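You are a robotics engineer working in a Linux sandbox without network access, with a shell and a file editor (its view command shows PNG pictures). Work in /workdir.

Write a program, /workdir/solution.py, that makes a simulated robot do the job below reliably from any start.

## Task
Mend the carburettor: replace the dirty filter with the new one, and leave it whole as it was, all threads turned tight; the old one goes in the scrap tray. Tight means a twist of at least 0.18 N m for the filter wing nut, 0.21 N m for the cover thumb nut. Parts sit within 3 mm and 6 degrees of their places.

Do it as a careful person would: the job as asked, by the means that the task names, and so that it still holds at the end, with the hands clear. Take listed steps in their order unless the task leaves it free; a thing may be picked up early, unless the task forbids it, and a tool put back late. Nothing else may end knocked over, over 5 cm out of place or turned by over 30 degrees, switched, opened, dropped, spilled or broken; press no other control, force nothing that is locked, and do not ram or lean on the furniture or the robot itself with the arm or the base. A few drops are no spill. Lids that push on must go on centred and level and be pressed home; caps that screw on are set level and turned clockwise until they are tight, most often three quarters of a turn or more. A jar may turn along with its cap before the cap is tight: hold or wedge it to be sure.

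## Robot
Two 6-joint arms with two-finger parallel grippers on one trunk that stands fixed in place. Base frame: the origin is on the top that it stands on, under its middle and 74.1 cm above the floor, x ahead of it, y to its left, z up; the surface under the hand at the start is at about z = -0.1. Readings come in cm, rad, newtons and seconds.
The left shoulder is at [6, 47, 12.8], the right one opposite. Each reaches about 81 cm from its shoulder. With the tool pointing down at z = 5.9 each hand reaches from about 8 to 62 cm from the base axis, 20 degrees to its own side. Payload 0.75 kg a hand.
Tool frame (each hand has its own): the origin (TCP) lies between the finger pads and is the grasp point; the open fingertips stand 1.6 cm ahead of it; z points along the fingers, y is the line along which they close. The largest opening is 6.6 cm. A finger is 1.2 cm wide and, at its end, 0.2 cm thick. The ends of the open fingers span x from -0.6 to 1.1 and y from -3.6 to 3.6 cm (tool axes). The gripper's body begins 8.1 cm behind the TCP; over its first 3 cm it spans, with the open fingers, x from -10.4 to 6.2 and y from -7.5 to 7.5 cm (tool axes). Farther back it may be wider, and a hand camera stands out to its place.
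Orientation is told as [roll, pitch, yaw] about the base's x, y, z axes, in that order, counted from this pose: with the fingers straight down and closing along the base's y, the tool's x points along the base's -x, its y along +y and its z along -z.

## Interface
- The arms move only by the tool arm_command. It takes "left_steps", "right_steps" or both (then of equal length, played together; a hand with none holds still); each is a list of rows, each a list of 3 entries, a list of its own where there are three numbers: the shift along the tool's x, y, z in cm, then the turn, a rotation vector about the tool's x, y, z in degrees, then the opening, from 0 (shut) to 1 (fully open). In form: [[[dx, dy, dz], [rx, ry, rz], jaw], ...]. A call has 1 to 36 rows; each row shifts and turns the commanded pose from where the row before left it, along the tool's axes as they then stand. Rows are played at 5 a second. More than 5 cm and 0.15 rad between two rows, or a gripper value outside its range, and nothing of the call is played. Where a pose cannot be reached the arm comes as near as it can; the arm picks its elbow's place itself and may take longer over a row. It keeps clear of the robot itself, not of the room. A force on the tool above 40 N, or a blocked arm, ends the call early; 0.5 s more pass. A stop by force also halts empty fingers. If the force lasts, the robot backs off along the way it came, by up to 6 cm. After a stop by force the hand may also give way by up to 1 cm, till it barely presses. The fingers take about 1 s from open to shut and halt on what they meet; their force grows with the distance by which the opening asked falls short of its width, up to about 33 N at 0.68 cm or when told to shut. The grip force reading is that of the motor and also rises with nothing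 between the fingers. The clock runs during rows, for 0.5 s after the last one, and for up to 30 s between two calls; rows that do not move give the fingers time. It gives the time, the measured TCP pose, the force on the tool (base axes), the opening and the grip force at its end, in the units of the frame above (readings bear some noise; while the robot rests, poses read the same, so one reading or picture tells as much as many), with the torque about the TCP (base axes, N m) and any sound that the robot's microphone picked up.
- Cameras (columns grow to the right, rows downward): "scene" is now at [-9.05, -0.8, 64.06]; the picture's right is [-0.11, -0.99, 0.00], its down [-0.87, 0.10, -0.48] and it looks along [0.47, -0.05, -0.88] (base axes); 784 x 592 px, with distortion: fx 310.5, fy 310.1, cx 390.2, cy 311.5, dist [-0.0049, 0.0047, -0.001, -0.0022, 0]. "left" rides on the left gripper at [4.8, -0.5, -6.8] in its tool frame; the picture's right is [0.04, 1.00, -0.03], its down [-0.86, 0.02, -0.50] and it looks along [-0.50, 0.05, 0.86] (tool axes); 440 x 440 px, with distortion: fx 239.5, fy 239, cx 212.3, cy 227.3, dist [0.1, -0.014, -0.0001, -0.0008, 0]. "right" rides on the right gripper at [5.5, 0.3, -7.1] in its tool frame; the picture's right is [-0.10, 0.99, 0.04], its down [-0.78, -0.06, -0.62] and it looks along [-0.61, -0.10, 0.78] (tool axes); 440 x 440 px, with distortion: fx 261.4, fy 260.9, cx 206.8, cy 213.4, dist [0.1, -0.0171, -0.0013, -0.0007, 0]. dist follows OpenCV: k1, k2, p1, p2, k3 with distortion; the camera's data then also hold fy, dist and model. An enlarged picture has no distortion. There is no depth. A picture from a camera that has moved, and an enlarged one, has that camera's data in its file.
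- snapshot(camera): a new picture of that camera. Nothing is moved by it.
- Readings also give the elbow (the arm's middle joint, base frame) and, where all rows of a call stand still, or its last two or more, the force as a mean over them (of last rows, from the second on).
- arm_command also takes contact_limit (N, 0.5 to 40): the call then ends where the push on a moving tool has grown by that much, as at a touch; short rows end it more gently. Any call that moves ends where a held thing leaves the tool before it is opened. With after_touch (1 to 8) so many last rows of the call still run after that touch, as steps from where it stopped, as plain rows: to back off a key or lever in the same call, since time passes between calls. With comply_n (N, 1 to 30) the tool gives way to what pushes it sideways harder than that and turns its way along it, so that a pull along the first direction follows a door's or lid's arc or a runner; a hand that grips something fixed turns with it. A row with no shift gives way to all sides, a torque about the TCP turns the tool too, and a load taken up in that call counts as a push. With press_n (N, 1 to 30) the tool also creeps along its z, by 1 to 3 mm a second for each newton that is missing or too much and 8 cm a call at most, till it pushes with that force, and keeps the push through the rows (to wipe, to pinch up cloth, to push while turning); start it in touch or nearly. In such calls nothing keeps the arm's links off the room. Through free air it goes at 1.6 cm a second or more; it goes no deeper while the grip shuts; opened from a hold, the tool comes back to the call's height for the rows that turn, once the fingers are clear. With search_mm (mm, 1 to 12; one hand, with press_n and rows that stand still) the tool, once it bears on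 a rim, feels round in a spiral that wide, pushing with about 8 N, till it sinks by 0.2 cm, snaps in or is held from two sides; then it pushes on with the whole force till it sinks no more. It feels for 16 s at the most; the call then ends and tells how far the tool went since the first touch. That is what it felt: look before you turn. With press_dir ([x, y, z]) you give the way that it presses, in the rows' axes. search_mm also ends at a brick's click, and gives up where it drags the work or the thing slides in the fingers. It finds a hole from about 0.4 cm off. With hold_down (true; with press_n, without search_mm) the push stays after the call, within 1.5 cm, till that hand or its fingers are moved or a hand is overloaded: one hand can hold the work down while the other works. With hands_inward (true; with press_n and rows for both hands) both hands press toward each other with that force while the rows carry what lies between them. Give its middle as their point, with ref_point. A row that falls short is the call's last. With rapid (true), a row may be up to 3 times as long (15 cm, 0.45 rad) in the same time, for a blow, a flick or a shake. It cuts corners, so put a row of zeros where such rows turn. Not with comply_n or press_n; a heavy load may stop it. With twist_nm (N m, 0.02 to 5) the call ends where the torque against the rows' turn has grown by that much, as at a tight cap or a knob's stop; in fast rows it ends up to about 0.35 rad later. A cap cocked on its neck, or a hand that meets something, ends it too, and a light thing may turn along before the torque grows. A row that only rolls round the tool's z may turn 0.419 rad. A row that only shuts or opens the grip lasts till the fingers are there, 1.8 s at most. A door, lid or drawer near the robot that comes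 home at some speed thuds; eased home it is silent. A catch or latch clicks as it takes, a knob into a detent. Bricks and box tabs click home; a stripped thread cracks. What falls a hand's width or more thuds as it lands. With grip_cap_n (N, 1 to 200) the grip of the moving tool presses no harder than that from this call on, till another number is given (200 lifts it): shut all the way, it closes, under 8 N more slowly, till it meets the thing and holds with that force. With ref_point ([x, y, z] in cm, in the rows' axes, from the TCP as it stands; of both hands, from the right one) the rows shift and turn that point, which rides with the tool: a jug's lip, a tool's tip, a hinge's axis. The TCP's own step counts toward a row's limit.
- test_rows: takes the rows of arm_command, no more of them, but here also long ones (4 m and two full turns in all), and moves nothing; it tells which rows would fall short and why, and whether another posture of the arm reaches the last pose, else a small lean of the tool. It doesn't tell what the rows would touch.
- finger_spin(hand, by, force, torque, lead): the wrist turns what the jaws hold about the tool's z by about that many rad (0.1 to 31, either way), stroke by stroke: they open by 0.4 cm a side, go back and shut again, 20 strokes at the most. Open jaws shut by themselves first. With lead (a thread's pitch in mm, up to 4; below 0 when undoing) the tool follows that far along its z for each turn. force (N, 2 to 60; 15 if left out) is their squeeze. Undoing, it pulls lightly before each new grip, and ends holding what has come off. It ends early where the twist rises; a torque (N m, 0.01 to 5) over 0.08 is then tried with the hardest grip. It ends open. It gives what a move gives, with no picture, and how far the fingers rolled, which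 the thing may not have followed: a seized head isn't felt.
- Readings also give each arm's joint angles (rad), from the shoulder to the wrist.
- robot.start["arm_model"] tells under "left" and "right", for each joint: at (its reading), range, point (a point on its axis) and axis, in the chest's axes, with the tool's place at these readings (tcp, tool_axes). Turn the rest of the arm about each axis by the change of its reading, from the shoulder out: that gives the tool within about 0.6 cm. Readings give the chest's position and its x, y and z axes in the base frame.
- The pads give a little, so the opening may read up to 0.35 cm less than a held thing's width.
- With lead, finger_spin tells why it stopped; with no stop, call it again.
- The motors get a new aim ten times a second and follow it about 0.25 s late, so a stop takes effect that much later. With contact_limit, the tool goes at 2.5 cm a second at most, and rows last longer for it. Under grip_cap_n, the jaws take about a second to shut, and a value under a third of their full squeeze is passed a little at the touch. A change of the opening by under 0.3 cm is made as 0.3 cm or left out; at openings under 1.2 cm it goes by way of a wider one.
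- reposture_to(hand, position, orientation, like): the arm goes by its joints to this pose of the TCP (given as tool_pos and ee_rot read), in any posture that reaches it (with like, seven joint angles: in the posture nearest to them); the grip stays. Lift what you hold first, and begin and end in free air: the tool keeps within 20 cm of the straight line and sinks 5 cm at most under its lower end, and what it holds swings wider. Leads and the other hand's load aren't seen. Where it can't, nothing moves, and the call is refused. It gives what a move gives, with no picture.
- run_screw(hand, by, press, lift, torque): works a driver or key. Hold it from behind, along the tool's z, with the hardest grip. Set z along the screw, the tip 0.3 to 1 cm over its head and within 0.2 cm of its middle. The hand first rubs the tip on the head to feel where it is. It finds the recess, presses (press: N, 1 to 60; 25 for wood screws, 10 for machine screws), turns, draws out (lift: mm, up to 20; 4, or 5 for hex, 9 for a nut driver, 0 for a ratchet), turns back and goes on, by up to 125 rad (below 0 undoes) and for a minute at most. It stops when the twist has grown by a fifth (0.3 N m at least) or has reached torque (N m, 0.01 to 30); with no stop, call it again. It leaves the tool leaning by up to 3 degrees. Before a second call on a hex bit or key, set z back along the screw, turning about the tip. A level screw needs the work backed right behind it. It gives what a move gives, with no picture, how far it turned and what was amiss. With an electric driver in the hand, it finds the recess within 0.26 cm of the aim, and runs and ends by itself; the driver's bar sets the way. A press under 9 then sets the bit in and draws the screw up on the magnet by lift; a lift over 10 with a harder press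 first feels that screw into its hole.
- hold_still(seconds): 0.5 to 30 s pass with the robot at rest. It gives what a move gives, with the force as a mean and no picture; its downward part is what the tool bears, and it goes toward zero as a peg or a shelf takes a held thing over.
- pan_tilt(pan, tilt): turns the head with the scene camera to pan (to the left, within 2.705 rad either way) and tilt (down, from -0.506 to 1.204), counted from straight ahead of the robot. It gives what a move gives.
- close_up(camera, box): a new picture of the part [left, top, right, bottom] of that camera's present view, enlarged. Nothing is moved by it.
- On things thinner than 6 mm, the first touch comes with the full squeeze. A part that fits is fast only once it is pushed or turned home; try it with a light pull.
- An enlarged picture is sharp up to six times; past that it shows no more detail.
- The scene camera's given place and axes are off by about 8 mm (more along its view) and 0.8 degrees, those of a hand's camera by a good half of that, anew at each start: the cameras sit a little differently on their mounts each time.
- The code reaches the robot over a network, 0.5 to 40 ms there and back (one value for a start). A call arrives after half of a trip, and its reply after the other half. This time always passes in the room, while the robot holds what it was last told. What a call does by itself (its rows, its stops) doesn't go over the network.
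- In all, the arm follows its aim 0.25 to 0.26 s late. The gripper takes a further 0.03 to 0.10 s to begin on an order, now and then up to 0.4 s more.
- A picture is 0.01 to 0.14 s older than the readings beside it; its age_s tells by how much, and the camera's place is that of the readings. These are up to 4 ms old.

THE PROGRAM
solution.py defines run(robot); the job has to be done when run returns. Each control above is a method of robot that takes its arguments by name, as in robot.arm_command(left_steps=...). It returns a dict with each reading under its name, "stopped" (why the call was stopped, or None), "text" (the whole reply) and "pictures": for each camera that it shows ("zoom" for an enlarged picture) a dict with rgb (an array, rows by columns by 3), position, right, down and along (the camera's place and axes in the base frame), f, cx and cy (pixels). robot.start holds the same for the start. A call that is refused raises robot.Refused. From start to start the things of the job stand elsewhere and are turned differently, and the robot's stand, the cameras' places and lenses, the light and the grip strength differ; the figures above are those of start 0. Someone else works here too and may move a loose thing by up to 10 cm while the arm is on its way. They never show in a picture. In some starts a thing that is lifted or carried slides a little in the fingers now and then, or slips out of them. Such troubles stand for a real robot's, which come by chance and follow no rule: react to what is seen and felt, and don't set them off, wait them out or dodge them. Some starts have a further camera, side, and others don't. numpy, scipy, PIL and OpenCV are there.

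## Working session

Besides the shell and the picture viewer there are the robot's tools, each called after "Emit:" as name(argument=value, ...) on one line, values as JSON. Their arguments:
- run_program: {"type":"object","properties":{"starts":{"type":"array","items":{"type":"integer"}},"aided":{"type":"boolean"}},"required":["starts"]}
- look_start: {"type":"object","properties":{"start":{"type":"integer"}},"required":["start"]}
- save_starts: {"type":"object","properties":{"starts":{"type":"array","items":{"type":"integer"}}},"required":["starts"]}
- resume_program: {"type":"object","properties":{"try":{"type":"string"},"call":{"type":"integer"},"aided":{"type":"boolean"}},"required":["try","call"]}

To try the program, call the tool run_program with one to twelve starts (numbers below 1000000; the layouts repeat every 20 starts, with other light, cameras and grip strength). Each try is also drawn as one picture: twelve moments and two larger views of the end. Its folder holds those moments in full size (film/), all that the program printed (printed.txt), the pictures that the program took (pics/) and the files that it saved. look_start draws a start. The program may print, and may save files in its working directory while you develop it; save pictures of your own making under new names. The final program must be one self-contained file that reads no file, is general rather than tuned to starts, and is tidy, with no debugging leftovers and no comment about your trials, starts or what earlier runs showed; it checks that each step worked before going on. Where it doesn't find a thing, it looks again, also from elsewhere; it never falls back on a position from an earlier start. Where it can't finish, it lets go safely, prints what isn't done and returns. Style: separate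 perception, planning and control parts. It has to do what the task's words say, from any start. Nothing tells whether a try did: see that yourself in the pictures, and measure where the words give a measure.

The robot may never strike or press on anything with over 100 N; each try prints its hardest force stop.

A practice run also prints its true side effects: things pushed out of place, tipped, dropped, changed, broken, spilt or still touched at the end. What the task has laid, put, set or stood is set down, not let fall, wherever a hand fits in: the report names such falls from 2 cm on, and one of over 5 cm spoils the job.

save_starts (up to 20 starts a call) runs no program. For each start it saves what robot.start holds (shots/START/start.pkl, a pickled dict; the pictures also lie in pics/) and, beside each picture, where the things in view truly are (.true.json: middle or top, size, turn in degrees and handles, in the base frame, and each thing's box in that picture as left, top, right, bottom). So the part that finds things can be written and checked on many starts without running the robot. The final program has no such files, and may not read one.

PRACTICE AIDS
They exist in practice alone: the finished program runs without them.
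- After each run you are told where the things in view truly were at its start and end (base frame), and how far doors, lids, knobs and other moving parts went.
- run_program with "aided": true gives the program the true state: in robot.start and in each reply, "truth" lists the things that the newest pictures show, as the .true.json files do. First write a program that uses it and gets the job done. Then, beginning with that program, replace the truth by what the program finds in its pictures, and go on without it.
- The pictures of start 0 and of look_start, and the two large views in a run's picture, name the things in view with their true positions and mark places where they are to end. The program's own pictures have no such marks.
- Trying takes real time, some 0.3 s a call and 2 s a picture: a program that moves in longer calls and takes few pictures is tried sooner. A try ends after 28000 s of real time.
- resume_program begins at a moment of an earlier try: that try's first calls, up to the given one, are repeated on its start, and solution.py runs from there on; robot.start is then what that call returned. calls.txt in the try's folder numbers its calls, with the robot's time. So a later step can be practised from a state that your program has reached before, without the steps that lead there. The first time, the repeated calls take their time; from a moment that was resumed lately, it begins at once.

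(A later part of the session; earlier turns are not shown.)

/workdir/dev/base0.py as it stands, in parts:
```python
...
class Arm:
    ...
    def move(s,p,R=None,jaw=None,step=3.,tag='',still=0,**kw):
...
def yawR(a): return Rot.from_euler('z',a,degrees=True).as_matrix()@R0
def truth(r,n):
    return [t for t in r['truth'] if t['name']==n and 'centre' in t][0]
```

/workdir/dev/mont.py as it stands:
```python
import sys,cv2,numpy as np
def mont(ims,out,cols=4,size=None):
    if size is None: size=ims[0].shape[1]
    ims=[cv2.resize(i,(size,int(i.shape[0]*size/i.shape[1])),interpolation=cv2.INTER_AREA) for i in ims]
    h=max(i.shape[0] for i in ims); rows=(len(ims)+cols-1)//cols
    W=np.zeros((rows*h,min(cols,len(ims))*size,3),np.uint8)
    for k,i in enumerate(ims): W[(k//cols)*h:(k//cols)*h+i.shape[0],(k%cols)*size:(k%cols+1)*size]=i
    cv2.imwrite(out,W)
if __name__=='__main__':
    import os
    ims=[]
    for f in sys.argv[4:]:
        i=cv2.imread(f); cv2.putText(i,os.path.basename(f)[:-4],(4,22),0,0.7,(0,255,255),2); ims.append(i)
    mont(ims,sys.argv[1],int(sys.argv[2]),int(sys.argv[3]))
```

View /workdir/runs/004_start0/film.png

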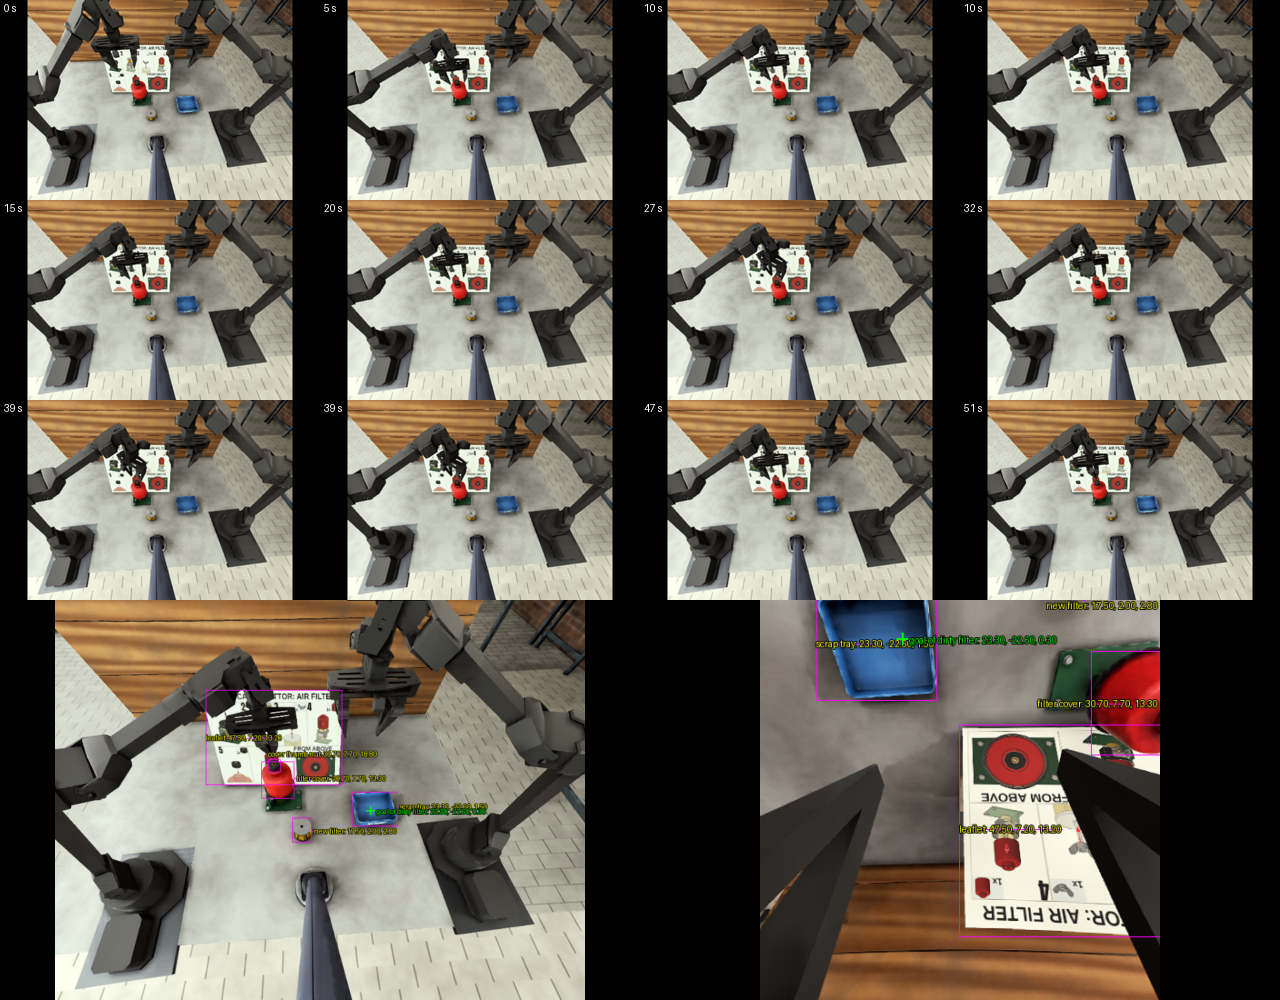

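```bash
cd /workdir/runs/004_start0/pics; python3 ../../../dev/mont.py /tmp/a.png 4 380 005_left.png 051_left.png 056_left.png 067_left.png 070_left.png 074_left.png 076_left.png 078_left.png; ls ..
```

```text
calls.txt
film
film.png
log.pkl
pics
printed.txt
solution.py
```

View /tmp/a.png

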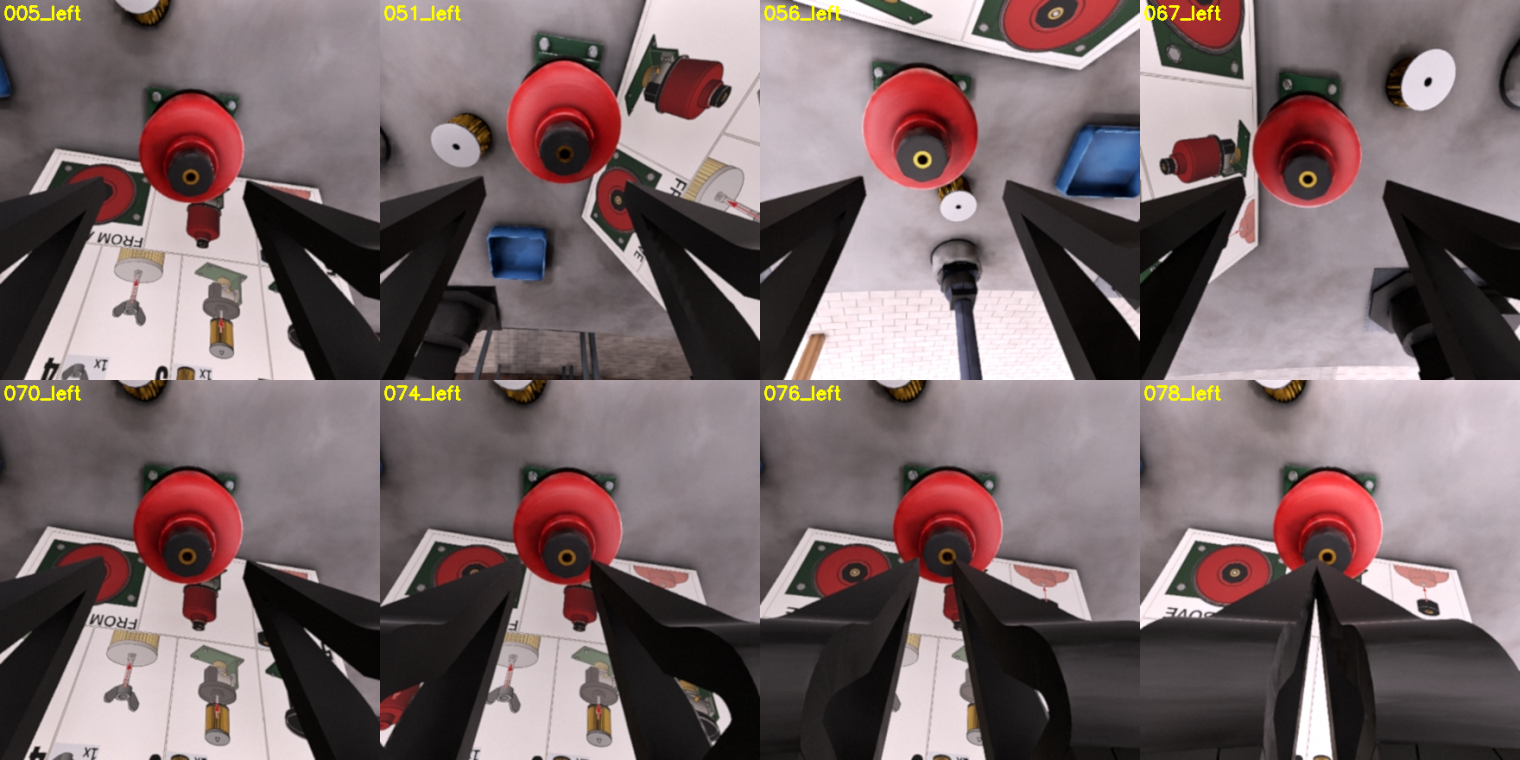

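```bash
cd /workdir; cat dev/base0.py > solution.py; cat >> solution.py <<'EOF'
def run(robot):
    A=Arm(robot,'left'); B=Arm(robot,'right'); log=[]
    def pic(tag):
        r=robot.snapshot(camera='left')
        p=list(r['pictures'].values())[0]
        log.append(dict(tag=tag,p=A.p,R=A.R,cp=A.cp,cR=A.cR,F=A.r['left_ft_force'],M=A.r['left_moment'],q=A.r['left_joint angles'],gap=A.r['left_finger_gap'],pic=p,truth=r['truth']))
    B.move([30,-45,32])
    c=np.array(truth(robot.start,'cover thumb nut')['centre'])
    P=c+[0,0,6]
    rng=np.random.default_rng(0)
    A.move(P+[0,0,3],yawR(0),tag='go',still=2); pic('a')
    for d in ([3,0,0],[-3,0,0],[0,3,0],[0,-3,0],[0,0,3],[0,0,-2]):
        A.move(P+d,tag='away',still=2); pic('aw'); A.move(P,tag='back',still=2); pic('b')
    for a in (-30,-60,-30,0,30,60,30,0):
        A.move(P,yawR(a),tag=f'yaw{a}',still=2); pic(f'yaw{a}')
    for i in range(12):
        R=Rot.from_rotvec(np.radians([rng.uniform(-20,5),rng.uniform(-20,10),0])).as_matrix()@yawR(rng.uniform(-50,50))
        A.move(P+[rng.uniform(-10,0),rng.uniform(-5,15),rng.uniform(0,3)],R,still=2); pic('r')
    A.move([22,26,25],yawR(-30))
    for i in range(12):
        R=Rot.from_rotvec(np.radians([rng.uniform(-25,-5),rng.uniform(-30,-10),0])).as_matrix()@yawR(rng.uniform(-50,-10))
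        A.move([rng.uniform(20,28),rng.uniform(24,29),rng.uniform(5,22)],R,still=2); pic('low')
    pickle.dump(dict(log=log,start=robot.start),open('log.pkl','wb'))
EOF
```

```text
(no output)
```

Emit:
run_program(starts=[0,20,40], aided=true)

```text
start 0: the program ran to its end; ended at 82 s after 92 calls; force stops 0; side effects: none; picture: runs/005_start0/film.png
truly, at the start (base frame, cm): new filter middle [17.5, 2.0, 2.8], turned 49.0 degrees; filter cover middle [30.7, 7.7, 13.3], turned -93.0 degrees; cover thumb nut middle [30.7, 7.7, 18.8], turned 178.0 degrees; scrap tray top [23.3, -22.6, 0.3], turned -91.0 degrees; leaflet middle [47.5, 7.2, 13.2], turned -96.0 degrees; scrap tray middle [23.3, -22.6, 1.5], turned -91.0 degrees
truly, at the end (base frame, cm): new filter middle [17.5, 2.0, 2.8], turned 49.0 degrees; filter cover middle [30.7, 7.7, 13.3], turned -93.0 degrees; cover thumb nut middle [30.7, 7.7, 18.8], turned 178.0 degrees; scrap tray top [23.3, -22.6, 0.3], turned -91.0 degrees; leaflet middle [47.5, 7.2, 13.2], turned -96.0 degrees; scrap tray middle [23.3, -22.6, 1.5], turned -91.0 degrees
, 0.11] gap=6.59 gf=0.1 
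         t=55.3 cmd=[23.09 20.23 24.98] err=[-0.04 -0.07  0.03] rot=[ 0.02 -0.13 -0.64] F=[3.3, -4.5, 2.5] M=[0.08, -0.03, -0.05] gap=6.59 gf=0.1 
         t=57.4 cmd=[28.66  7.31 24.96] err=[-0.02  0.32 -0.27] rot=[0.19 0.12 0.41] F=[-2.6, 6.8, -3.3] M=[-0.07, 0.06, 0.06] gap=6.59 gf=0.0 
         t=59.4 cmd=[26.5   8.67 26.82] err=[ 0.09  0.18 -0.96] rot=[0.93 0.5  0.45] F=[0.7, -0.4, -4.3] M=[-0.05, -0.05, 0.07] gap=6.59 gf=0.2 
         t=61.3 cmd=[21.75 15.28 27.58] err=[ 0.07 -0.17 -0.14] rot=[ 0.22 -0.3  -0.89] F=[3.4, -5.3, 2.4] M=[-0.04, -0.09, -0.07] gap=6.59 gf=0.2 
         t=62.6 cmd=[22. 26. 25.] err=[-0.26 -0.31  0.14] rot=[-0.49 -0.05  0.09] F=[2.3, -4.1, 2.5] M=[-0.1, -0.02, 0.1] gap=6.59 gf=0.1 
         t=64.1 cmd=[23.4  27.1  21.92] err=[-0.11 -0.11  0.04] rot=[-0.14 -0.18  0.16] F=[2.2, -4.5, 2.6] M=[0.09, 0.07, 0.04] gap=6.59 gf=0.0 
         t=65.5 cmd=[23.98 26.65 18.36] err=[0.11 0.01 0.24] rot=[-0.66 -0.18  0.03] F=[1.9, 1.5, 1.1] M=[-0.06, -0.02, -0.11] gap=6.59 gf=0.1 
         t=66.8 cmd=[27.46 24.57 17.39] err=[-0.41  0.16 -0.2 ] rot=[ 0.13  0.25 -0.17] F=[-4.6, 2.8, -2.1] M=[0.14, 0.05, 0.09] gap=6.59 gf=0.0 
         t=68.5 cmd=[26.91 28.91 21.27] err=[-0.37 -0.01 -0.48] rot=[-0.    0.64  0.1 ] F=[-0.4, -1.5, -3.6] M=[-0.12, -0.05, 0.09] gap=6.59 gf=0.2 
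         t=70.4 cmd=[26.58 26.4   8.95] err=[-0.06 -0.18  0.24] rot=[-0.45 -0.44 -0.8 ] F=[0.1, 0.2, 3.6] M=[0.09, 0.0, -0.12] gap=6.59 gf=0.1 
         t=72.3 cmd=[24.31 26.21 20.83] err=[-0.07  0.23 -0.55] rot=[-0.03  0.38  0.55] F=[0.1, -1.4, -2.8] M=[-0.16, -0.02, 0.09] gap=6.59 gf=0.0 
         t=74.5 cmd=[20.23 27.6   5.27] err=[ 0.12 -0.03  0.34] rot=[-0.61 -0.55 -0.09] F=[2.2, 0.0, 2.8] M=[0.13, 0.02, -0.12] gap=6.59 gf=0.0 
         t=76.0 cmd=[20.53 28.21  6.13] err=[-0.01  0.27 -0.08] rot=[-0.09 -0.3  -0.01] F=[-1.0, 4.6, -0.2] M=[-0.09, 0.01, -0.11] gap=6.59 gf=0.1 
         t=77.3 cmd=[24.5  25.29  9.11] err=[-0.46  0.37 -0.22] rot=[-0.04  0.18 -0.21] F=[-4.1, 2.7, -1.0] M=[0.11, 0.07, 0.12] gap=6.59 gf=0.0 
         t=79.2 cmd=[22.31 26.93 14.42] err=[-0.16  0.38 -0.41] rot=[ 0.19 -0.03  0.53] F=[1.8, 0.4, -3.6] M=[-0.15, 0.05, 0.06] gap=6.59 gf=0.1 
         t=80.5 cmd=[23.3  28.09 15.65] err=[-0.29  0.09 -0.24] rot=[-0.1   0.15 -0.13] F=[-3.6, 0.9, -3.3] M=[-0.1, -0.09, 0.01] gap=6.59 gf=0.0 
         t=82.1 cmd=[24.75 28.24  7.47] err=[ 0.15 -0.15  0.21] rot=[-0.66  0.02 -0.31] F=[1.8, 0.2, 2.6] M=[0.08, 0.07, 0.02] gap=6.59 gf=0.0

start 20: the program ran to its end; ended at 84 s after 92 calls; force stops 0; side effects: none; picture: runs/005_start20/film.png
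truly, at the start (base frame, cm): new filter middle [17.5, 2.0, 2.8], turned 49.0 degrees; filter cover middle [30.7, 7.7, 13.3], turned -93.0 degrees; cover thumb nut middle [30.7, 7.7, 18.8], turned 178.0 degrees; scrap tray top [23.3, -22.6, 0.3], turned -91.0 degrees; leaflet middle [47.5, 7.2, 13.2], turned -96.0 degrees; scrap tray middle [23.3, -22.6, 1.5], turned -91.0 degrees
truly, at the end (base frame, cm): new filter middle [17.5, 2.0, 2.8], turned 49.0 degrees; filter cover middle [30.7, 7.7, 13.3], turned -93.0 degrees; cover thumb nut middle [30.7, 7.7, 18.8], turned 178.0 degrees; scrap tray top [23.3, -22.6, 0.3], turned -91.0 degrees; leaflet middle [47.5, 7.2, 13.2], turned -96.0 degrees; scrap tray middle [23.3, -22.6, 1.5], turned -91.0 degrees
F=[-3.1, 6.9, -4.0] M=[0.09, 0.08, 0.06] gap=6.6 gf=0.1 
         t=56.2 cmd=[23.09 20.23 24.98] err=[-0.04 -0.07 -0.1 ] rot=[ 0.12 -0.21 -0.48] F=[3.9, -4.0, 2.8] M=[0.14, 0.03, -0.1] gap=6.6 gf=0.1 
         t=58.4 cmd=[28.66  7.31 24.96] err=[-0.04  0.35 -0.13] rot=[0.41 0.23 0.76] F=[-3.1, 6.1, -3.2] M=[-0.07, 0.07, 0.08] gap=6.6 gf=0.1 
         t=60.3 cmd=[26.5   8.67 26.82] err=[ 0.15  0.08 -0.89] rot=[0.94 0.34 0.72] F=[0.7, -1.7, -3.0] M=[-0.15, 0.04, 0.04] gap=6.6 gf=0.0 
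         t=62.3 cmd=[21.75 15.28 27.58] err=[-0.05 -0.12 -0.22] rot=[ 0.26 -0.13 -0.49] F=[2.5, -6.4, 3.5] M=[0.08, 0.02, -0.04] gap=6.6 gf=0.2 
         t=63.7 cmd=[22. 26. 25.] err=[-0.13 -0.21 -0.08] rot=[-0.31  0.04  0.21] F=[2.4, -4.9, 1.8] M=[-0.07, -0.02, 0.09] gap=6.6 gf=0.0 
         t=65.2 cmd=[23.4  27.1  21.92] err=[-0.1   0.01  0.04] rot=[-0.09 -0.21  0.  ] F=[3.1, -3.6, 3.2] M=[0.09, 0.03, 0.01] gap=6.6 gf=0.0 
         t=66.6 cmd=[23.98 26.65 18.36] err=[-0.03  0.11  0.25] rot=[-0.45 -0.38  0.02] F=[0.5, 0.1, 2.7] M=[0.08, 0.09, -0.07] gap=6.6 gf=0.2 
         t=67.9 cmd=[27.46 24.57 17.39] err=[-0.46  0.23 -0.27] rot=[0.08 0.26 0.1 ] F=[-3.9, 2.5, -1.2] M=[0.11, 0.06, 0.06] gap=6.6 gf=0.0 
         t=69.7 cmd=[26.91 28.91 21.27] err=[-0.29  0.08 -0.48] rot=[0.14 0.91 0.08] F=[-1.0, -0.5, -4.0] M=[-0.11, -0.02, 0.1] gap=6.6 gf=0.0 
         t=71.6 cmd=[26.58 26.4   8.95] err=[-0.01 -0.11  0.29] rot=[-0.47 -0.32 -0.13] F=[1.4, -0.7, 1.9] M=[0.0, 0.08, -0.07] gap=6.6 gf=0.2 
         t=73.6 cmd=[24.31 26.21 20.83] err=[-0.1   0.33 -0.52] rot=[0.12 0.4  0.75] F=[1.1, 0.8, -4.0] M=[-0.12, -0.02, 0.06] gap=6.6 gf=0.0 
         t=75.7 cmd=[20.23 27.6   5.27] err=[ 0.24 -0.1   0.26] rot=[-0.47 -0.49  0.02] F=[2.5, 0.9, 2.8] M=[0.06, 0.09, -0.06] gap=6.6 gf=0.1 
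         t=77.3 cmd=[20.53 28.21  6.13] err=[ 0.02  0.29 -0.06] rot=[-0.21 -0.33  0.06] F=[-0.5, 4.4, 0.1] M=[-0.08, 0.01, -0.06] gap=6.6 gf=0.0 
         t=78.6 cmd=[24.5  25.29  9.11] err=[-0.28  0.18 -0.12] rot=[ 0.14  0.27 -0.26] F=[-3.7, 3.2, -0.3] M=[0.1, 0.05, 0.08] gap=6.6 gf=0.1 
         t=80.6 cmd=[22.31 26.93 14.42] err=[-0.01  0.28 -0.3 ] rot=[0.27 0.05 0.25] F=[0.1, -1.0, -2.3] M=[-0.01, -0.04, 0.07] gap=6.6 gf=0.1 
         t=81.9 cmd=[23.3  28.09 15.65] err=[-0.3   0.18 -0.43] rot=[ 0.05  0.17 -0.09] F=[-0.6, 0.0, -2.9] M=[0.0, -0.03, 0.06] gap=6.6 gf=0.0 
         t=83.5 cmd=[24.75 28.24  7.47] err=[ 0.11 -0.03  0.36] rot=[-0.6  -0.41  0.32] F=[1.6, -0.2, 2.8] M=[0.1, 0.08, -0.02] gap=6.6 gf=0.1

start 40: the program ran to its end; ended at 85 s after 92 calls; force stops 0; side effects: none; picture: runs/005_start40/film.png
truly, at the start (base frame, cm): new filter middle [17.5, 2.0, 2.8], turned 49.0 degrees; filter cover middle [30.7, 7.7, 13.3], turned -93.0 degrees; cover thumb nut middle [30.7, 7.7, 18.8], turned 178.0 degrees; scrap tray top [23.3, -22.6, 0.3], turned -91.0 degrees; leaflet middle [47.5, 7.2, 13.2], turned -96.0 degrees; scrap tray middle [23.3, -22.6, 1.5], turned -91.0 degrees
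truly, at the end (base frame, cm): new filter middle [17.5, 2.0, 2.8], turned 49.0 degrees; filter cover middle [30.7, 7.7, 13.3], turned -93.0 degrees; cover thumb nut middle [30.7, 7.7, 18.8], turned 178.0 degrees; scrap tray top [23.3, -22.6, 0.3], turned -91.0 degrees; leaflet middle [47.5, 7.2, 13.2], turned -96.0 degrees; scrap tray middle [23.3, -22.6, 1.5], turned -91.0 degrees
F=[-1.9, 5.5, -2.1] M=[0.02, 0.13, 0.11] gap=6.6 gf=0.1 
         t=57.1 cmd=[23.09 20.23 24.98] err=[-0.14  0.   -0.26] rot=[-0.01 -0.08 -0.41] F=[3.4, -6.1, 3.1] M=[0.06, 0.02, -0.11] gap=6.6 gf=0.1 
         t=59.3 cmd=[28.66  7.31 24.96] err=[-0.18  0.34 -0.04] rot=[0.08 0.24 0.78] F=[-3.8, 6.5, -3.4] M=[0.01, 0.09, 0.13] gap=6.6 gf=0.1 
         t=61.3 cmd=[26.5   8.67 26.82] err=[ 0.11 -0.03 -0.63] rot=[0.78 0.4  0.67] F=[1.9, -3.1, 1.3] M=[0.03, 0.12, 0.1] gap=6.6 gf=0.1 
         t=63.3 cmd=[21.75 15.28 27.58] err=[ 0.18 -0.26 -0.16] rot=[ 0.23 -0.48 -0.5 ] F=[3.3, -6.1, 2.7] M=[-0.04, -0.14, -0.05] gap=6.6 gf=0.1 
         t=64.6 cmd=[22. 26. 25.] err=[-0.06 -0.34 -0.14] rot=[-0.43  0.05  0.03] F=[2.0, -4.5, 1.8] M=[-0.15, 0.0, 0.09] gap=6.6 gf=0.0 
         t=66.2 cmd=[23.4  27.1  21.92] err=[-0.06  0.23 -0.08] rot=[-0.09 -0.08 -0.25] F=[1.9, -3.5, 3.2] M=[0.1, 0.08, 0.09] gap=6.6 gf=0.2 
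         t=67.5 cmd=[23.98 26.65 18.36] err=[0.09 0.21 0.35] rot=[-0.46 -0.25 -0.29] F=[1.7, 0.1, 2.1] M=[0.08, 0.08, -0.07] gap=6.6 gf=0.1 
         t=68.9 cmd=[27.46 24.57 17.39] err=[-0.36  0.3  -0.19] rot=[-0.22  0.07 -0.1 ] F=[-3.2, 1.2, -1.0] M=[0.1, 0.02, 0.07] gap=6.6 gf=0.0 
         t=70.7 cmd=[26.91 28.91 21.27] err=[-0.43  0.08 -0.52] rot=[-0.2   0.7  -0.05] F=[-0.1, -1.9, -3.2] M=[-0.09, -0.01, 0.08] gap=6.6 gf=0.0 
         t=72.7 cmd=[26.58 26.4   8.95] err=[ 0.02 -0.05  0.35] rot=[-0.58 -0.29 -0.73] F=[-0.6, -0.9, 3.2] M=[0.12, 0.05, -0.12] gap=6.6 gf=0.1 
         t=74.7 cmd=[24.31 26.21 20.83] err=[-0.12  0.15 -0.51] rot=[0.17 0.36 0.76] F=[0.3, -0.3, -3.5] M=[-0.11, -0.04, 0.09] gap=6.6 gf=0.0 
         t=76.9 cmd=[20.23 27.6   5.27] err=[ 0.26 -0.17  0.36] rot=[-0.76 -0.5  -0.16] F=[1.5, -0.6, 2.5] M=[0.09, 0.08, -0.06] gap=6.6 gf=0.0 
         t=78.5 cmd=[20.53 28.21  6.13] err=[ 0.08  0.33 -0.  ] rot=[-0.05 -0.07 -0.13] F=[-0.6, 4.7, -1.3] M=[-0.08, 0.02, -0.02] gap=6.6 gf=0.0 
         t=79.8 cmd=[24.5  25.29  9.11] err=[-0.34  0.21 -0.07] rot=[0.12 0.16 0.2 ] F=[-3.3, 1.9, -1.4] M=[0.01, 0.05, 0.06] gap=6.6 gf=0.0 
         t=81.8 cmd=[22.31 26.93 14.42] err=[-0.09  0.36 -0.53] rot=[0.24 0.17 0.49] F=[1.5, 0.4, -4.1] M=[-0.14, 0.02, 0.06] gap=6.6 gf=0.1 
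         t=83.2 cmd=[23.3  28.09 15.65] err=[-0.32  0.02 -0.57] rot=[ 0.09  0.3  -0.28] F=[-1.7, -0.7, -2.5] M=[-0.06, -0.08, 0.04] gap=6.6 gf=0.0 
         t=84.8 cmd=[24.75 28.24  7.47] err=[-0.06 -0.06  0.25] rot=[-0.6  -0.41 -0.2 ] F=[1.9, 0.6, 2.6] M=[0.1, 0.09, 0.0] gap=6.6 gf=0.1
```

```bash
cd /workdir; cat > dev/calib1.py <<'EOF'
import cv2,numpy as np,pickle,sys,json
from scipy.spatial.transform import Rotation as Rot
from scipy.optimize import least_squares
S=16.
z=cv2.imread('runs/002_start13/pics/001_zoom.png'); J=json.load(open('runs/002_start13/pics/001_zoom.json'))
cor=np.float32([[18.5,151],[682.3,28],[751.8,434.5],[219,575]])
g=cv2.cvtColor(z,cv2.COLOR_BGR2GRAY)
# refine the edges
from scipy.ndimage import map_coordinates
L=[]
for a,b in zip(cor,np.roll(cor,-1,0)):
    t=(b-a)/np.linalg.norm(b-a); n=np.array([-t[1],t[0]]); P=a+np.linspace(.05,.95,80)[:,None]*(b-a); s=np.arange(-4,4.01,.25)
    Q=P[:,None]+s[None,:,None]*n; v=map_coordinates(cv2.GaussianBlur(g.astype('f4'),(0,0),.8),[Q[...,1],Q[...,0]],order=3); k=np.gradient(v,axis=1).argmax(1)
    l=cv2.fitLine((P+s[k,None]*n).astype('f4'),cv2.DIST_HUBER,0,.01,.01).ravel(); L.append(np.cross([l[2],l[3],1],[l[2]+l[0],l[3]+l[1],1]))
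cor=np.float32([(lambda c:c[:2]/c[2])(np.cross(L[i-1],L[i])) for i in range(4)])
K=np.array([[J['f'],0,J['cx']],[0,J['f'],J['cy']],[0,0,1]])
H=cv2.getPerspectiveTransform(np.float32([[0,0],[1,0],[1,1],[0,1]]),cor); M=np.linalg.inv(K)@H
asp=np.linalg.norm(M[:,1])/np.linalg.norm(M[:,0]); Hh=42*asp
Rc=np.array([J['right'],J['down'],J['along']]).T
print('height',Hh,'down dir',Rc@M[:,1]/np.linalg.norm(M[:,1]),Rc@M[:,0]/np.linalg.norm(M[:,0]))
T=cv2.warpPerspective(z,cv2.getPerspectiveTransform(cor,np.float32([[0,0],[42,0],[42,Hh],[0,Hh]])*np.float32(S)),(int(42*S),int(Hh*S)))
T=cv2.GaussianBlur(cv2.cvtColor(T,cv2.COLOR_BGR2GRAY),(0,0),1.2)
def leaf(cen=(47.5,7.2),yaw=-96,lean=28):
    u=np.array([np.cos(np.radians(yaw)),np.sin(np.radians(yaw)),0]); b=np.cross([0,0,1],u)
    up=b*np.sin(np.radians(lean))+np.array([0,0,np.cos(np.radians(lean))])
    o=np.array([*cen,0.1])-9.65*b-21*u+Hh*up
    return o,u,-up
o,u,v=leaf()
def proj(X,c,R,p):
    K=np.array([[p['f'],0,p['cx']],[0,p['fy'],p['cy']],[0,0,1]])
    Y=(X-c)@R; x=Y[:,:2]/Y[:,2:]; r2=(x**2).sum(1,keepdims=True); d=p['dist']
    xd=x*(1+d[0]*r2+d[1]*r2**2)+np.c_[2*d[2]*x[:,0]*x[:,1]+d[3]*(r2[:,0]+2*x[:,0]**2),d[2]*(r2[:,0]+2*x[:,1]**2)+2*d[3]*x[:,0]*x[:,1]]
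    out=xd*[p['f'],p['fy']]+[p['cx'],p['cy']]; out[(r2[:,0]>3)|(Y[:,2]<0)]=-100
    return out
for st in (0,20,40):
    D=pickle.load(open(f'runs/005_start{st}/log.pkl','rb')); out=[]
    for e in D['log']:
        p=e['pic']; c=p['position'].copy(); R=np.array([p['right'],p['down'],p['along']]).T; R=Rot.from_matrix(R).as_matrix()
        gi=cv2.cvtColor(p['rgb'],cv2.COLOR_RGB2GRAY)
        yy,xx=np.mgrid[:T.shape[0],:T.shape[1]]; X=o+xx.reshape(-1,1)/S*u+yy.reshape(-1,1)/S*v
        ok=True
        for rad in (45,10,4):
            m=proj(X,c,R,p).reshape(*T.shape,2).astype('f4'); W=cv2.remap(gi,m[...,0],m[...,1],cv2.INTER_CUBIC)
            W=cv2.copyMakeBorder(W,rad,rad,rad,rad,0)
            A=[];B=[];h=22
            for y in range(h,T.shape[0]-h,22):
                for x in range(h,T.shape[1]-h,22):
                    t=T[y-h:y+h+1,x-h:x+h+1]
                    if t.std()<12: continue
                    r=cv2.matchTemplate(W[y-h:y+h+1+2*rad,x-h:x+h+1+2*rad],t,cv2.TM_CCOEFF_NORMED); _,mx,_,(i,j)=cv2.minMaxLoc(r)
                    if mx<(0.75 if rad>20 else .9) or min(i,j)==0 or max(i,j)==2*rad: continue
                    di=.5*(r[j,i-1]-r[j,i+1])/(r[j,i-1]-2*mx+r[j,i+1]); dj=.5*(r[j-1,i]-r[j+1,i])/(r[j-1,i]-2*mx+r[j+1,i])
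                    A.append([x/S,y/S]); B.append([(x+i+di-rad)/S,(y+j+dj-rad)/S])
            if len(A)<15: ok=False;break
            A=np.array(A);B=np.array(B); px=proj(o+B[:,:1]*u+B[:,1:]*v,c,R,p); XA=o+A[:,:1]*u+A[:,1:]*v
            f=least_squares(lambda w:(proj(XA,c+w[:3],Rot.from_rotvec(w[3:]).as_matrix()@R,p)-px).ravel(),np.zeros(6),loss='soft_l1',f_scale=.3)
            c=c+f.x[:3];R=Rot.from_rotvec(f.x[3:]).as_matrix()@R
        if not ok: continue
        R0=Rot.from_matrix(np.array([p['right'],p['down'],p['along']]).T).as_matrix()
        dR=R@R0.T; tcp=c+dR@(e['p']-p['position'])
        if st==0: print(e['tag'],len(A),round(np.median(abs(f.fun)),2),'dtcp',np.round(tcp-e['p'],2),'drot',np.round(np.degrees(Rot.from_matrix(dR).as_rotvec()),2))
        out.append({**{k:e[k] for k in e if k!='pic'},'A':A,'px':px,'pic':{k:p[k] for k in p if k!='rgb'},'c':c,'Rc':R})
    pickle.dump(dict(log=out,model=D['start']['arm_model'],leaf=(o,u,v)),open(f'dev/cal{st}.pkl','wb'))
EOF
time python3 dev/calib1.py
```

```text
height 30.00736753859139 down dir [-0.5012389  -0.06771816 -0.86268524] [ 0.14016167 -0.99006775 -0.00378493]
a 198 0.09 dtcp [-1.71 -0.02 -0.08] drot [-3.44 -0.89 -0.34]
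aw 175 0.09 dtcp [-1.55 -0.04  0.  ] drot [-3.52 -1.   -0.12]
b 136 0.09 dtcp [-1.58 -0.12 -0.05] drot [-3.49 -0.85  0.07]
aw 133 0.09 dtcp [-1.6  -0.14 -0.11] drot [-3.44 -0.46  0.22]
b 145 0.09 dtcp [-1.61 -0.05 -0.07] drot [-3.53 -0.82  0.08]
aw 147 0.1 dtcp [-1.62 -0.11 -0.08] drot [-3.6  -0.87  0.26]
b 145 0.09 dtcp [-1.61 -0.08 -0.07] drot [-3.56 -0.85  0.03]
aw 153 0.09 dtcp [-1.58 -0.04 -0.06] drot [-3.43 -0.76 -0.13]
b 137 0.1 dtcp [-1.57 -0.1  -0.04] drot [-3.47 -0.76  0.13]
aw 190 0.08 dtcp [-1.69 -0.05 -0.09] drot [-3.45 -0.88 -0.33]
b 139 0.11 dtcp [-1.57 -0.11 -0.05] drot [-3.5  -0.78  0.12]
aw 121 0.11 dtcp [-1.55 -0.11 -0.08] drot [-3.56 -0.88  0.29]
b 141 0.09 dtcp [-1.56 -0.07 -0.09] drot [-3.55 -0.81  0.06]
yaw-30 172 0.1 dtcp [-1.41 -0.02 -0.08] drot [-3.67 -0.9   0.12]
yaw-60 131 0.08 dtcp [-1.19 -0.07 -0.07] drot [-3.89 -0.86  0.09]
yaw-30 172 0.09 dtcp [-1.42 -0.03 -0.1 ] drot [-3.66 -0.87  0.07]
yaw0 145 0.1 dtcp [-1.61 -0.09 -0.08] drot [-3.53 -0.87  0.05]
yaw30 182 0.11 dtcp [-1.77 -0.26 -0.07] drot [-3.35 -0.68  0.1 ]
yaw60 137 0.14 dtcp [-1.8  -0.5  -0.03] drot [-3.31 -0.4   0.13]
yaw30 177 0.12 dtcp [-1.74 -0.27 -0.04] drot [-3.34 -0.66  0.15]
yaw0 146 0.1 dtcp [-1.61 -0.1  -0.08] drot [-3.51 -0.8   0.13]
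r 247 0.09 dtcp [-1.9  -0.12 -0.53] drot [-3.38 -0.34  0.  ]
r 171 0.11 dtcp [-1.66 -0.17 -0.09] drot [-3.74 -1.58  0.75]
r 139 0.11 dtcp [-2.39 -0.5  -0.86] drot [-2.59 -0.11  0.34]
r 195 0.09 dtcp [-1.7  -0.06 -0.36] drot [-3.6 -0.6  0.5]
r 144 0.13 dtcp [-2.02 -0.42 -0.08] drot [-3.39 -0.71  0.33]
r 234 0.09 dtcp [-1.61 -0.09 -0.22] drot [-3.63 -0.74  0.23]
r 70 0.12 dtcp [-1.96 -0.76 -0.32] drot [-2.93 -1.26  1.29]
r 237 0.08 dtcp [-1.75 -0.03 -0.18] drot [-3.4  -0.67 -0.05]
r 95 0.14 dtcp [-1.77 -0.28 -0.07] drot [-3.57 -1.48  1.3 ]
r 212 0.07 dtcp [-1.81  0.04 -0.23] drot [-3.29 -0.45  0.33]
r 194 0.08 dtcp [-1.66  0.08 -0.29] drot [-3.45 -0.53  0.11]
r 189 0.09 dtcp [-1.61 -0.07 -0.18] drot [-3.73 -1.01  0.97]
low 310 0.08 dtcp [-1.51 -0.08 -0.3 ] drot [-3.92 -1.64  1.01]
low 229 0.09 dtcp [-1.77 -0.05 -0.49] drot [-3.56 -0.64  0.68]
low 225 0.09 dtcp [-1.28  0.09 -0.16] drot [-3.78 -1.67  1.57]
low 241 0.1 dtcp [-1.28 -0.17 -0.27] drot [-4.1  -1.88  0.88]
low 94 0.1 dtcp [-0.52  0.33 -0.14] drot [-3.3  -2.62  2.91]
low 234 0.09 dtcp [-1.42 -0.14 -0.36] drot [-3.91 -1.36  0.92]
low 118 0.12 dtcp [-0.59  0.3  -0.36] drot [-3.28 -1.9   3.03]
low 63 0.1 dtcp [-1.4   0.02 -0.81] drot [-3.24 -0.81  2.  ]
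low 121 0.11 dtcp [-1.16  0.2  -0.4 ] drot [-3.48 -1.26  1.99]
low 178 0.1 dtcp [-1.64  0.02 -0.72] drot [-3.26 -0.25  0.91]
low 209 0.11 dtcp [-1.44 -0.08 -0.48] drot [-3.7  -0.95  1.07]
low 108 0.11 dtcp [-1.31  0.09 -0.5 ] drot [-3.52 -0.83  1.77]
real	0m57.914s
user	1m39.177s
sys	0m0.736s
```

```bash
cd /workdir; cat > dev/calib2.py <<'EOF'
import cv2,numpy as np,pickle,sys,json
from scipy.spatial.transform import Rotation as Rot
from scipy.optimize import least_squares
np.set_printoptions(precision=2,suppress=True,linewidth=150)
rv=lambda w:cv2.Rodrigues(np.asarray(w,float))[0]
def chain(m,q):
    R=np.eye(3);t=np.zeros(3);P=[];A=[]
    for i in (0,1,3,4,5,6):
        a=np.array(m['axis'][i]);a/=np.linalg.norm(a);p=np.array(m['point'][i])+[0,0,12.8]
        P.append(R@p+t);A.append(R@a); Ri=rv(a*(q[i]-m['at'][i])); t=t+R@(p-Ri@p); R=R@Ri
    return np.array(P),np.array(A),R@(np.array(m['tcp'])+[0,0,12.8])+t
Ds=[pickle.load(open(f'dev/cal{s}.pkl','rb')) for s in (0,20,40)]
for D,s in zip(Ds,(0,20,40)):
    raw=pickle.load(open(f'runs/005_start{s}/log.pkl','rb'))['log']
    for e in D['log']:
        p=e['pic'];K=np.array([[p['f'],0,p['cx']],[0,p['fy'],p['cy']],[0,0,1]])
        e['n']=cv2.undistortPointsIter(e['px'][::4].reshape(-1,1,2),K,p['dist'],None,None,(3,50,1e-9)).reshape(-1,2); e['A']=e['A'][::4]
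        e['P'],e['Ax'],tcp=chain(D['model'],e['q']); e['fkerr']=tcp-e['p']
        e['Rc0']=Rot.from_matrix(np.array([p['right'],p['down'],p['along']]).T).as_matrix()
        P,A=e['P'],e['Ax']; g=np.array([0,0,-9.81])
        ms=[(0.8,P[1]+.7*(P[2]-P[1]),1),(0.75,P[2]+.55*(P[4]-P[2]),3),(0.85,P[4]+.45*(tcp-P[4])-1.0*e['R'][:,0],5)]
        e['tau']=np.array([sum(A[j]@np.cross(c-P[j],m*g)/100 for m,c,k in ms if k>=j) for j in range(6)])
        e['ring']=None
        rgb=[r for r in raw if np.allclose(r['p'],e['p']) and np.allclose(r['R'],e['R'])][0]['pic']['rgb'].astype('f4')
        if e['tag']!='low':
            Y=(np.array([30.7,7.7,19.6])+[-.8,0,0]-e['c'])@e['Rc']; u=cv2.projectPoints(Y[None],np.zeros(3),np.zeros(3),K,p['dist'])[0].ravel()
            ye=np.clip((np.minimum(rgb[...,0],rgb[...,1])-rgb[...,2]),0,None); yy,xx=np.mgrid[:440,:440]
            for rad in (1.8,.9,.8):
                w=ye*(np.hypot(xx-u[0],yy-u[1])<rad*p['f']/Y[2]); w=np.clip(w/max(w.max(),1),.3,.5)-.3
                if w.sum()<3: break
                u=np.array([(w*xx).sum(),(w*yy).sum()])/w.sum()
            else:
                if Y[2]<18: e['ring']=cv2.undistortPoints(u.reshape(1,1,2),K,p['dist']).ravel()
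    print('fk err',np.abs([e['fkerr'] for e in D['log']]).max(0),len(D['log']),sum(e['ring'] is not None for e in D['log']))
o,u,v=Ds[0]['leaf']
def pts(g,A):
    a=(A-[21,15])/20; B=A-[21,15]+np.c_[g[6]*a[:,1],g[7]*a[:,1]]+(A-[21,15])*(g[8]*a[:,:1]+g[9]*a[:,1:])/20
    return o+21*u+15*v+g[:3]+(B[:,:1]*u+B[:,1:]*v)@rv(np.radians(g[3:6])).T
def cam(e,x):
    dq=np.radians(x[:6]+x[6:12]*e['tau']); R=np.eye(3);t=np.zeros(3)
    for j in range(6):
        Ri=rv(e['Ax'][j]*dq[j]); t=t+R@(e['P'][j]-Ri@e['P'][j]);R=R@Ri
    Rb=rv(np.radians(x[24:27])); t=Rb@(t-e['P'][0])+e['P'][0]+x[21:24]; R=Rb@R
    c=R@(e['pic']['position']+e['R']@x[12:15])+t
    return c,R@e['Rc0']@rv(np.radians(x[15:18])),R@e['p']+t,R
def res1(e,g,x,c,R):
    X=pts(g,e['A']);n=e['n'];w=np.ones(len(n))
    if e['ring'] is not None: X=np.r_[X,[np.array([30.7,7.7,19.6])+g[10:13]]];n=np.r_[n,[e['ring']]];w=np.r_[w,1]
    Y=(X-c)@R
    return ((Y[:,:2]/Y[:,2:]*(1+x[18]/100)+x[19:21]/240-n)*w[:,None]).ravel()*240/.2
sig=np.r_[[3]*6,[1]*6,[.5]*3,[.6]*3,[1,3,3],[float(sys.argv[1])]*6]
def res(z):
    g=z[:13];r=[g/np.r_[2,.1,.3,.2,3,.4,.3,.3,.3,.3,.03,.03,.03]]
    c=pts(g,np.array([[0,30.],[42,30],[0,0]])); r.append(np.array([c[0,2]-c[1,2],(c[2,2]-c[0,2])/np.linalg.norm(c[2]-c[0])*30-30*np.cos(np.radians(30))])/.003)
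    for k,D in enumerate(Ds):
        x=z[13+27*k:40+27*k]; r.append(x/sig)
        key=(g.tobytes(),x.tobytes())
        if key not in cache: 
            if len(cache)>400: cache.clear()
            cache[key]=np.concatenate([res1(e,g,x,*cam(e,x)[:2]) for e in D['log']])
        r.append(cache[key])
    return np.concatenate(r)
cache={}
z=least_squares(res,np.zeros(13+81),max_nfev=8).x
f=least_squares(res,z,loss='cauchy',f_scale=2,max_nfev=30);z=f.x;g=z[:13]
print('g',g,'med res px',np.median(abs(f.fun))*.2)
for k,D in enumerate(Ds):
    x=z[13+27*k:40+27*k]; print('off',x[:6],'flex',x[6:12],'\n  cam',x[12:15],x[15:18],'intr',x[18:21],'base',x[21:])
    W=[];E=[]
    for e in D['log']:
        c,R,tcp,dR=cam(e,x)
        w=least_squares(lambda w:res1(e,g,x,tcp+rv(np.radians(w[3:]))@(c-tcp)+w[:3],rv(np.radians(w[3:]))@R),np.zeros(6),loss='cauchy',f_scale=2).x
        W.append(w);E.append(np.r_[tcp-e['p'],np.degrees(Rot.from_matrix(dR).as_rotvec())])
    W=np.array(W);E=np.array(E)
    print('  resid rms near',W[:21].std(0)*[10,10,10,1,1,1],'all',np.median(abs(W),0)*1.48*[10,10,10,1,1,1]); print('  err near',E[2],'low',E[-1])
EOF
time python3 dev/calib2.py 0.001;  python3 dev/calib2.py 0.5
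```

```text
Traceback (most recent call last):
  File "/workdir/dev/calib2.py", line 18, in <module>
    e['P'],e['Ax'],tcp=chain(D['model'],e['q']); e['fkerr']=tcp-e['p']
                       ~~~~~^^^^^^^^^^^^^^^^^^^
  File "/workdir/dev/calib2.py", line 9, in chain
    a=np.array(m['axis'][i]);a/=np.linalg.norm(a);p=np.array(m['point'][i])+[0,0,12.8]
               ~^^^^^^^^
KeyError: 'axis'

real	0m0.343s
user	0m0.501s
sys	0m0.032s
Traceback (most recent call last):
  File "/workdir/dev/calib2.py", line 18, in <module>
    e['P'],e['Ax'],tcp=chain(D['model'],e['q']); e['fkerr']=tcp-e['p']
                       ~~~~~^^^^^^^^^^^^^^^^^^^
  File "/workdir/dev/calib2.py", line 9, in chain
    a=np.array(m['axis'][i]);a/=np.linalg.norm(a);p=np.array(m['point'][i])+[0,0,12.8]
               ~^^^^^^^^
KeyError: 'axis'
```

```bash
cd /workdir; sed -i "s/chain(D\['model'\],/chain(D['model']['left'],/" dev/calib2.py; time python3 dev/calib2.py 0.001;  python3 dev/calib2.py 0.5
```

```text
fk err [0.06 0.07 0.1 ] 45 30
fk err [0.06 0.06 0.09] 45 30
fk err [0.07 0.05 0.09] 45 30
g [ 1.52  0.05  0.19  0.31  2.04  0.22  0.02  0.02  0.   -0.01  1.1  -0.02  0.07] med res px 0.11421335709180802
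off [-1.41  0.19 -0.25  3.05 -1.84 -0.04] flex [ 0.   -0.01 -0.03 -0.07 -0.11  0.09] 
  cam [ 0.25  0.41 -0.61] [-0.3  -0.13  0.39] intr [-0.06 -0.17 -0.  ] base [ 0.    0.    0.   -0.    0.09  0.  ]
  resid rms near [0.21 0.2  0.16 0.03 0.06 0.04] all [0.29 0.27 0.2  0.04 0.07 0.05]
  err near [ 0.53 -0.57  0.05 -3.34  1.49  0.78] low [ 0.18 -0.53  0.02 -3.19  1.41  2.52]
off [-1.45  0.25 -0.25  3.05 -1.83 -0.73] flex [ 0.   -0.01 -0.02 -0.03 -0.25  1.14] 
  cam [ 0.3   0.47 -0.47] [ 0.38  0.33 -0.42] intr [-0.1  -0.24  0.2 ] base [-0. -0. -0. -0.  0.  0.]
  resid rms near [0.16 0.13 0.2  0.02 0.04 0.02] all [0.19 0.19 0.19 0.03 0.05 0.03]
  err near [ 0.53 -0.55  0.06 -3.32  1.4   0.13] low [ 0.16 -0.5   0.   -2.87  1.31  1.88]
off [-1.5   0.11 -0.19  3.04 -1.91 -0.03] flex [-0.   -0.   -0.02 -0.04 -0.05  0.48] 
  cam [-0.03 -0.29 -0.44] [-0.04 -0.48  0.34] intr [ 0.11 -0.15 -0.01] base [ 0.  0.  0.  0. -0.  0.]
  resid rms near [0.14 0.17 0.16 0.04 0.03 0.02] all [0.24 0.15 0.21 0.04 0.05 0.04]
  err near [ 0.58 -0.53  0.09 -3.38  1.34  0.86] low [ 0.17 -0.48  0.04 -3.22  1.35  2.55]
fk err [0.06 0.07 0.1 ] 45 30
fk err [0.06 0.06 0.09] 45 30
fk err [0.07 0.05 0.09] 45 30
g [ 0.44 -0.06  0.13  0.21  1.99 -0.28  0.02  0.02  0.   -0.01  0.01  0.    0.  ] med res px 0.11114402958821712
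off [-0.87  0.18 -0.18  3.04 -1.88  0.09] flex [-0.   -0.   -0.03 -0.01 -0.06  0.36] 
  cam [ 0.25  0.42 -0.57] [-0.31 -0.19  0.5 ] intr [-0.04 -0.15  0.02] base [-0.73  0.23 -0.11 -0.13  0.04  0.02]
  resid rms near [0.21 0.2  0.16 0.03 0.06 0.04] all [0.3  0.26 0.2  0.04 0.08 0.05]
  err near [-0.57 -0.54  0.02 -3.44  1.47  0.39] low [-0.74 -0.45 -0.05 -3.34  1.41  2.11]
off [-0.93  0.2  -0.36  3.05 -1.78 -0.69] flex [ 0.   -0.02 -0.01 -0.14 -0.31  0.62] 
  cam [ 0.31  0.47 -0.54] [ 0.37  0.31 -0.38] intr [-0.05 -0.26  0.12] base [-0.76  0.23 -0.24 -0.02  0.04  0.03]
  resid rms near [0.16 0.12 0.18 0.02 0.04 0.02] all [0.2  0.22 0.21 0.03 0.05 0.03]
  err near [-0.56 -0.52 -0.07 -3.42  1.39 -0.33] low [-0.73 -0.46 -0.17 -2.98  1.29  1.43]
off [-0.97  0.26 -0.17  3.04 -1.91  0.16] flex [ 0.   -0.   -0.02  0.03 -0.08  0.64] 
  cam [-0.05 -0.27 -0.44] [ 0.01 -0.58  0.5 ] intr [ 0.08 -0.16  0.05] base [-0.71  0.2  -0.21 -0.25 -0.22  0.03]
  resid rms near [0.14 0.15 0.17 0.03 0.03 0.02] all [0.21 0.2  0.21 0.03 0.05 0.04]
  err near [-0.54 -0.5   0.01 -3.47  1.24  0.55] low [-0.73 -0.42 -0.1  -3.41  1.27  2.23]
real	0m26.556s
user	0m32.745s
sys	0m0.180s
```

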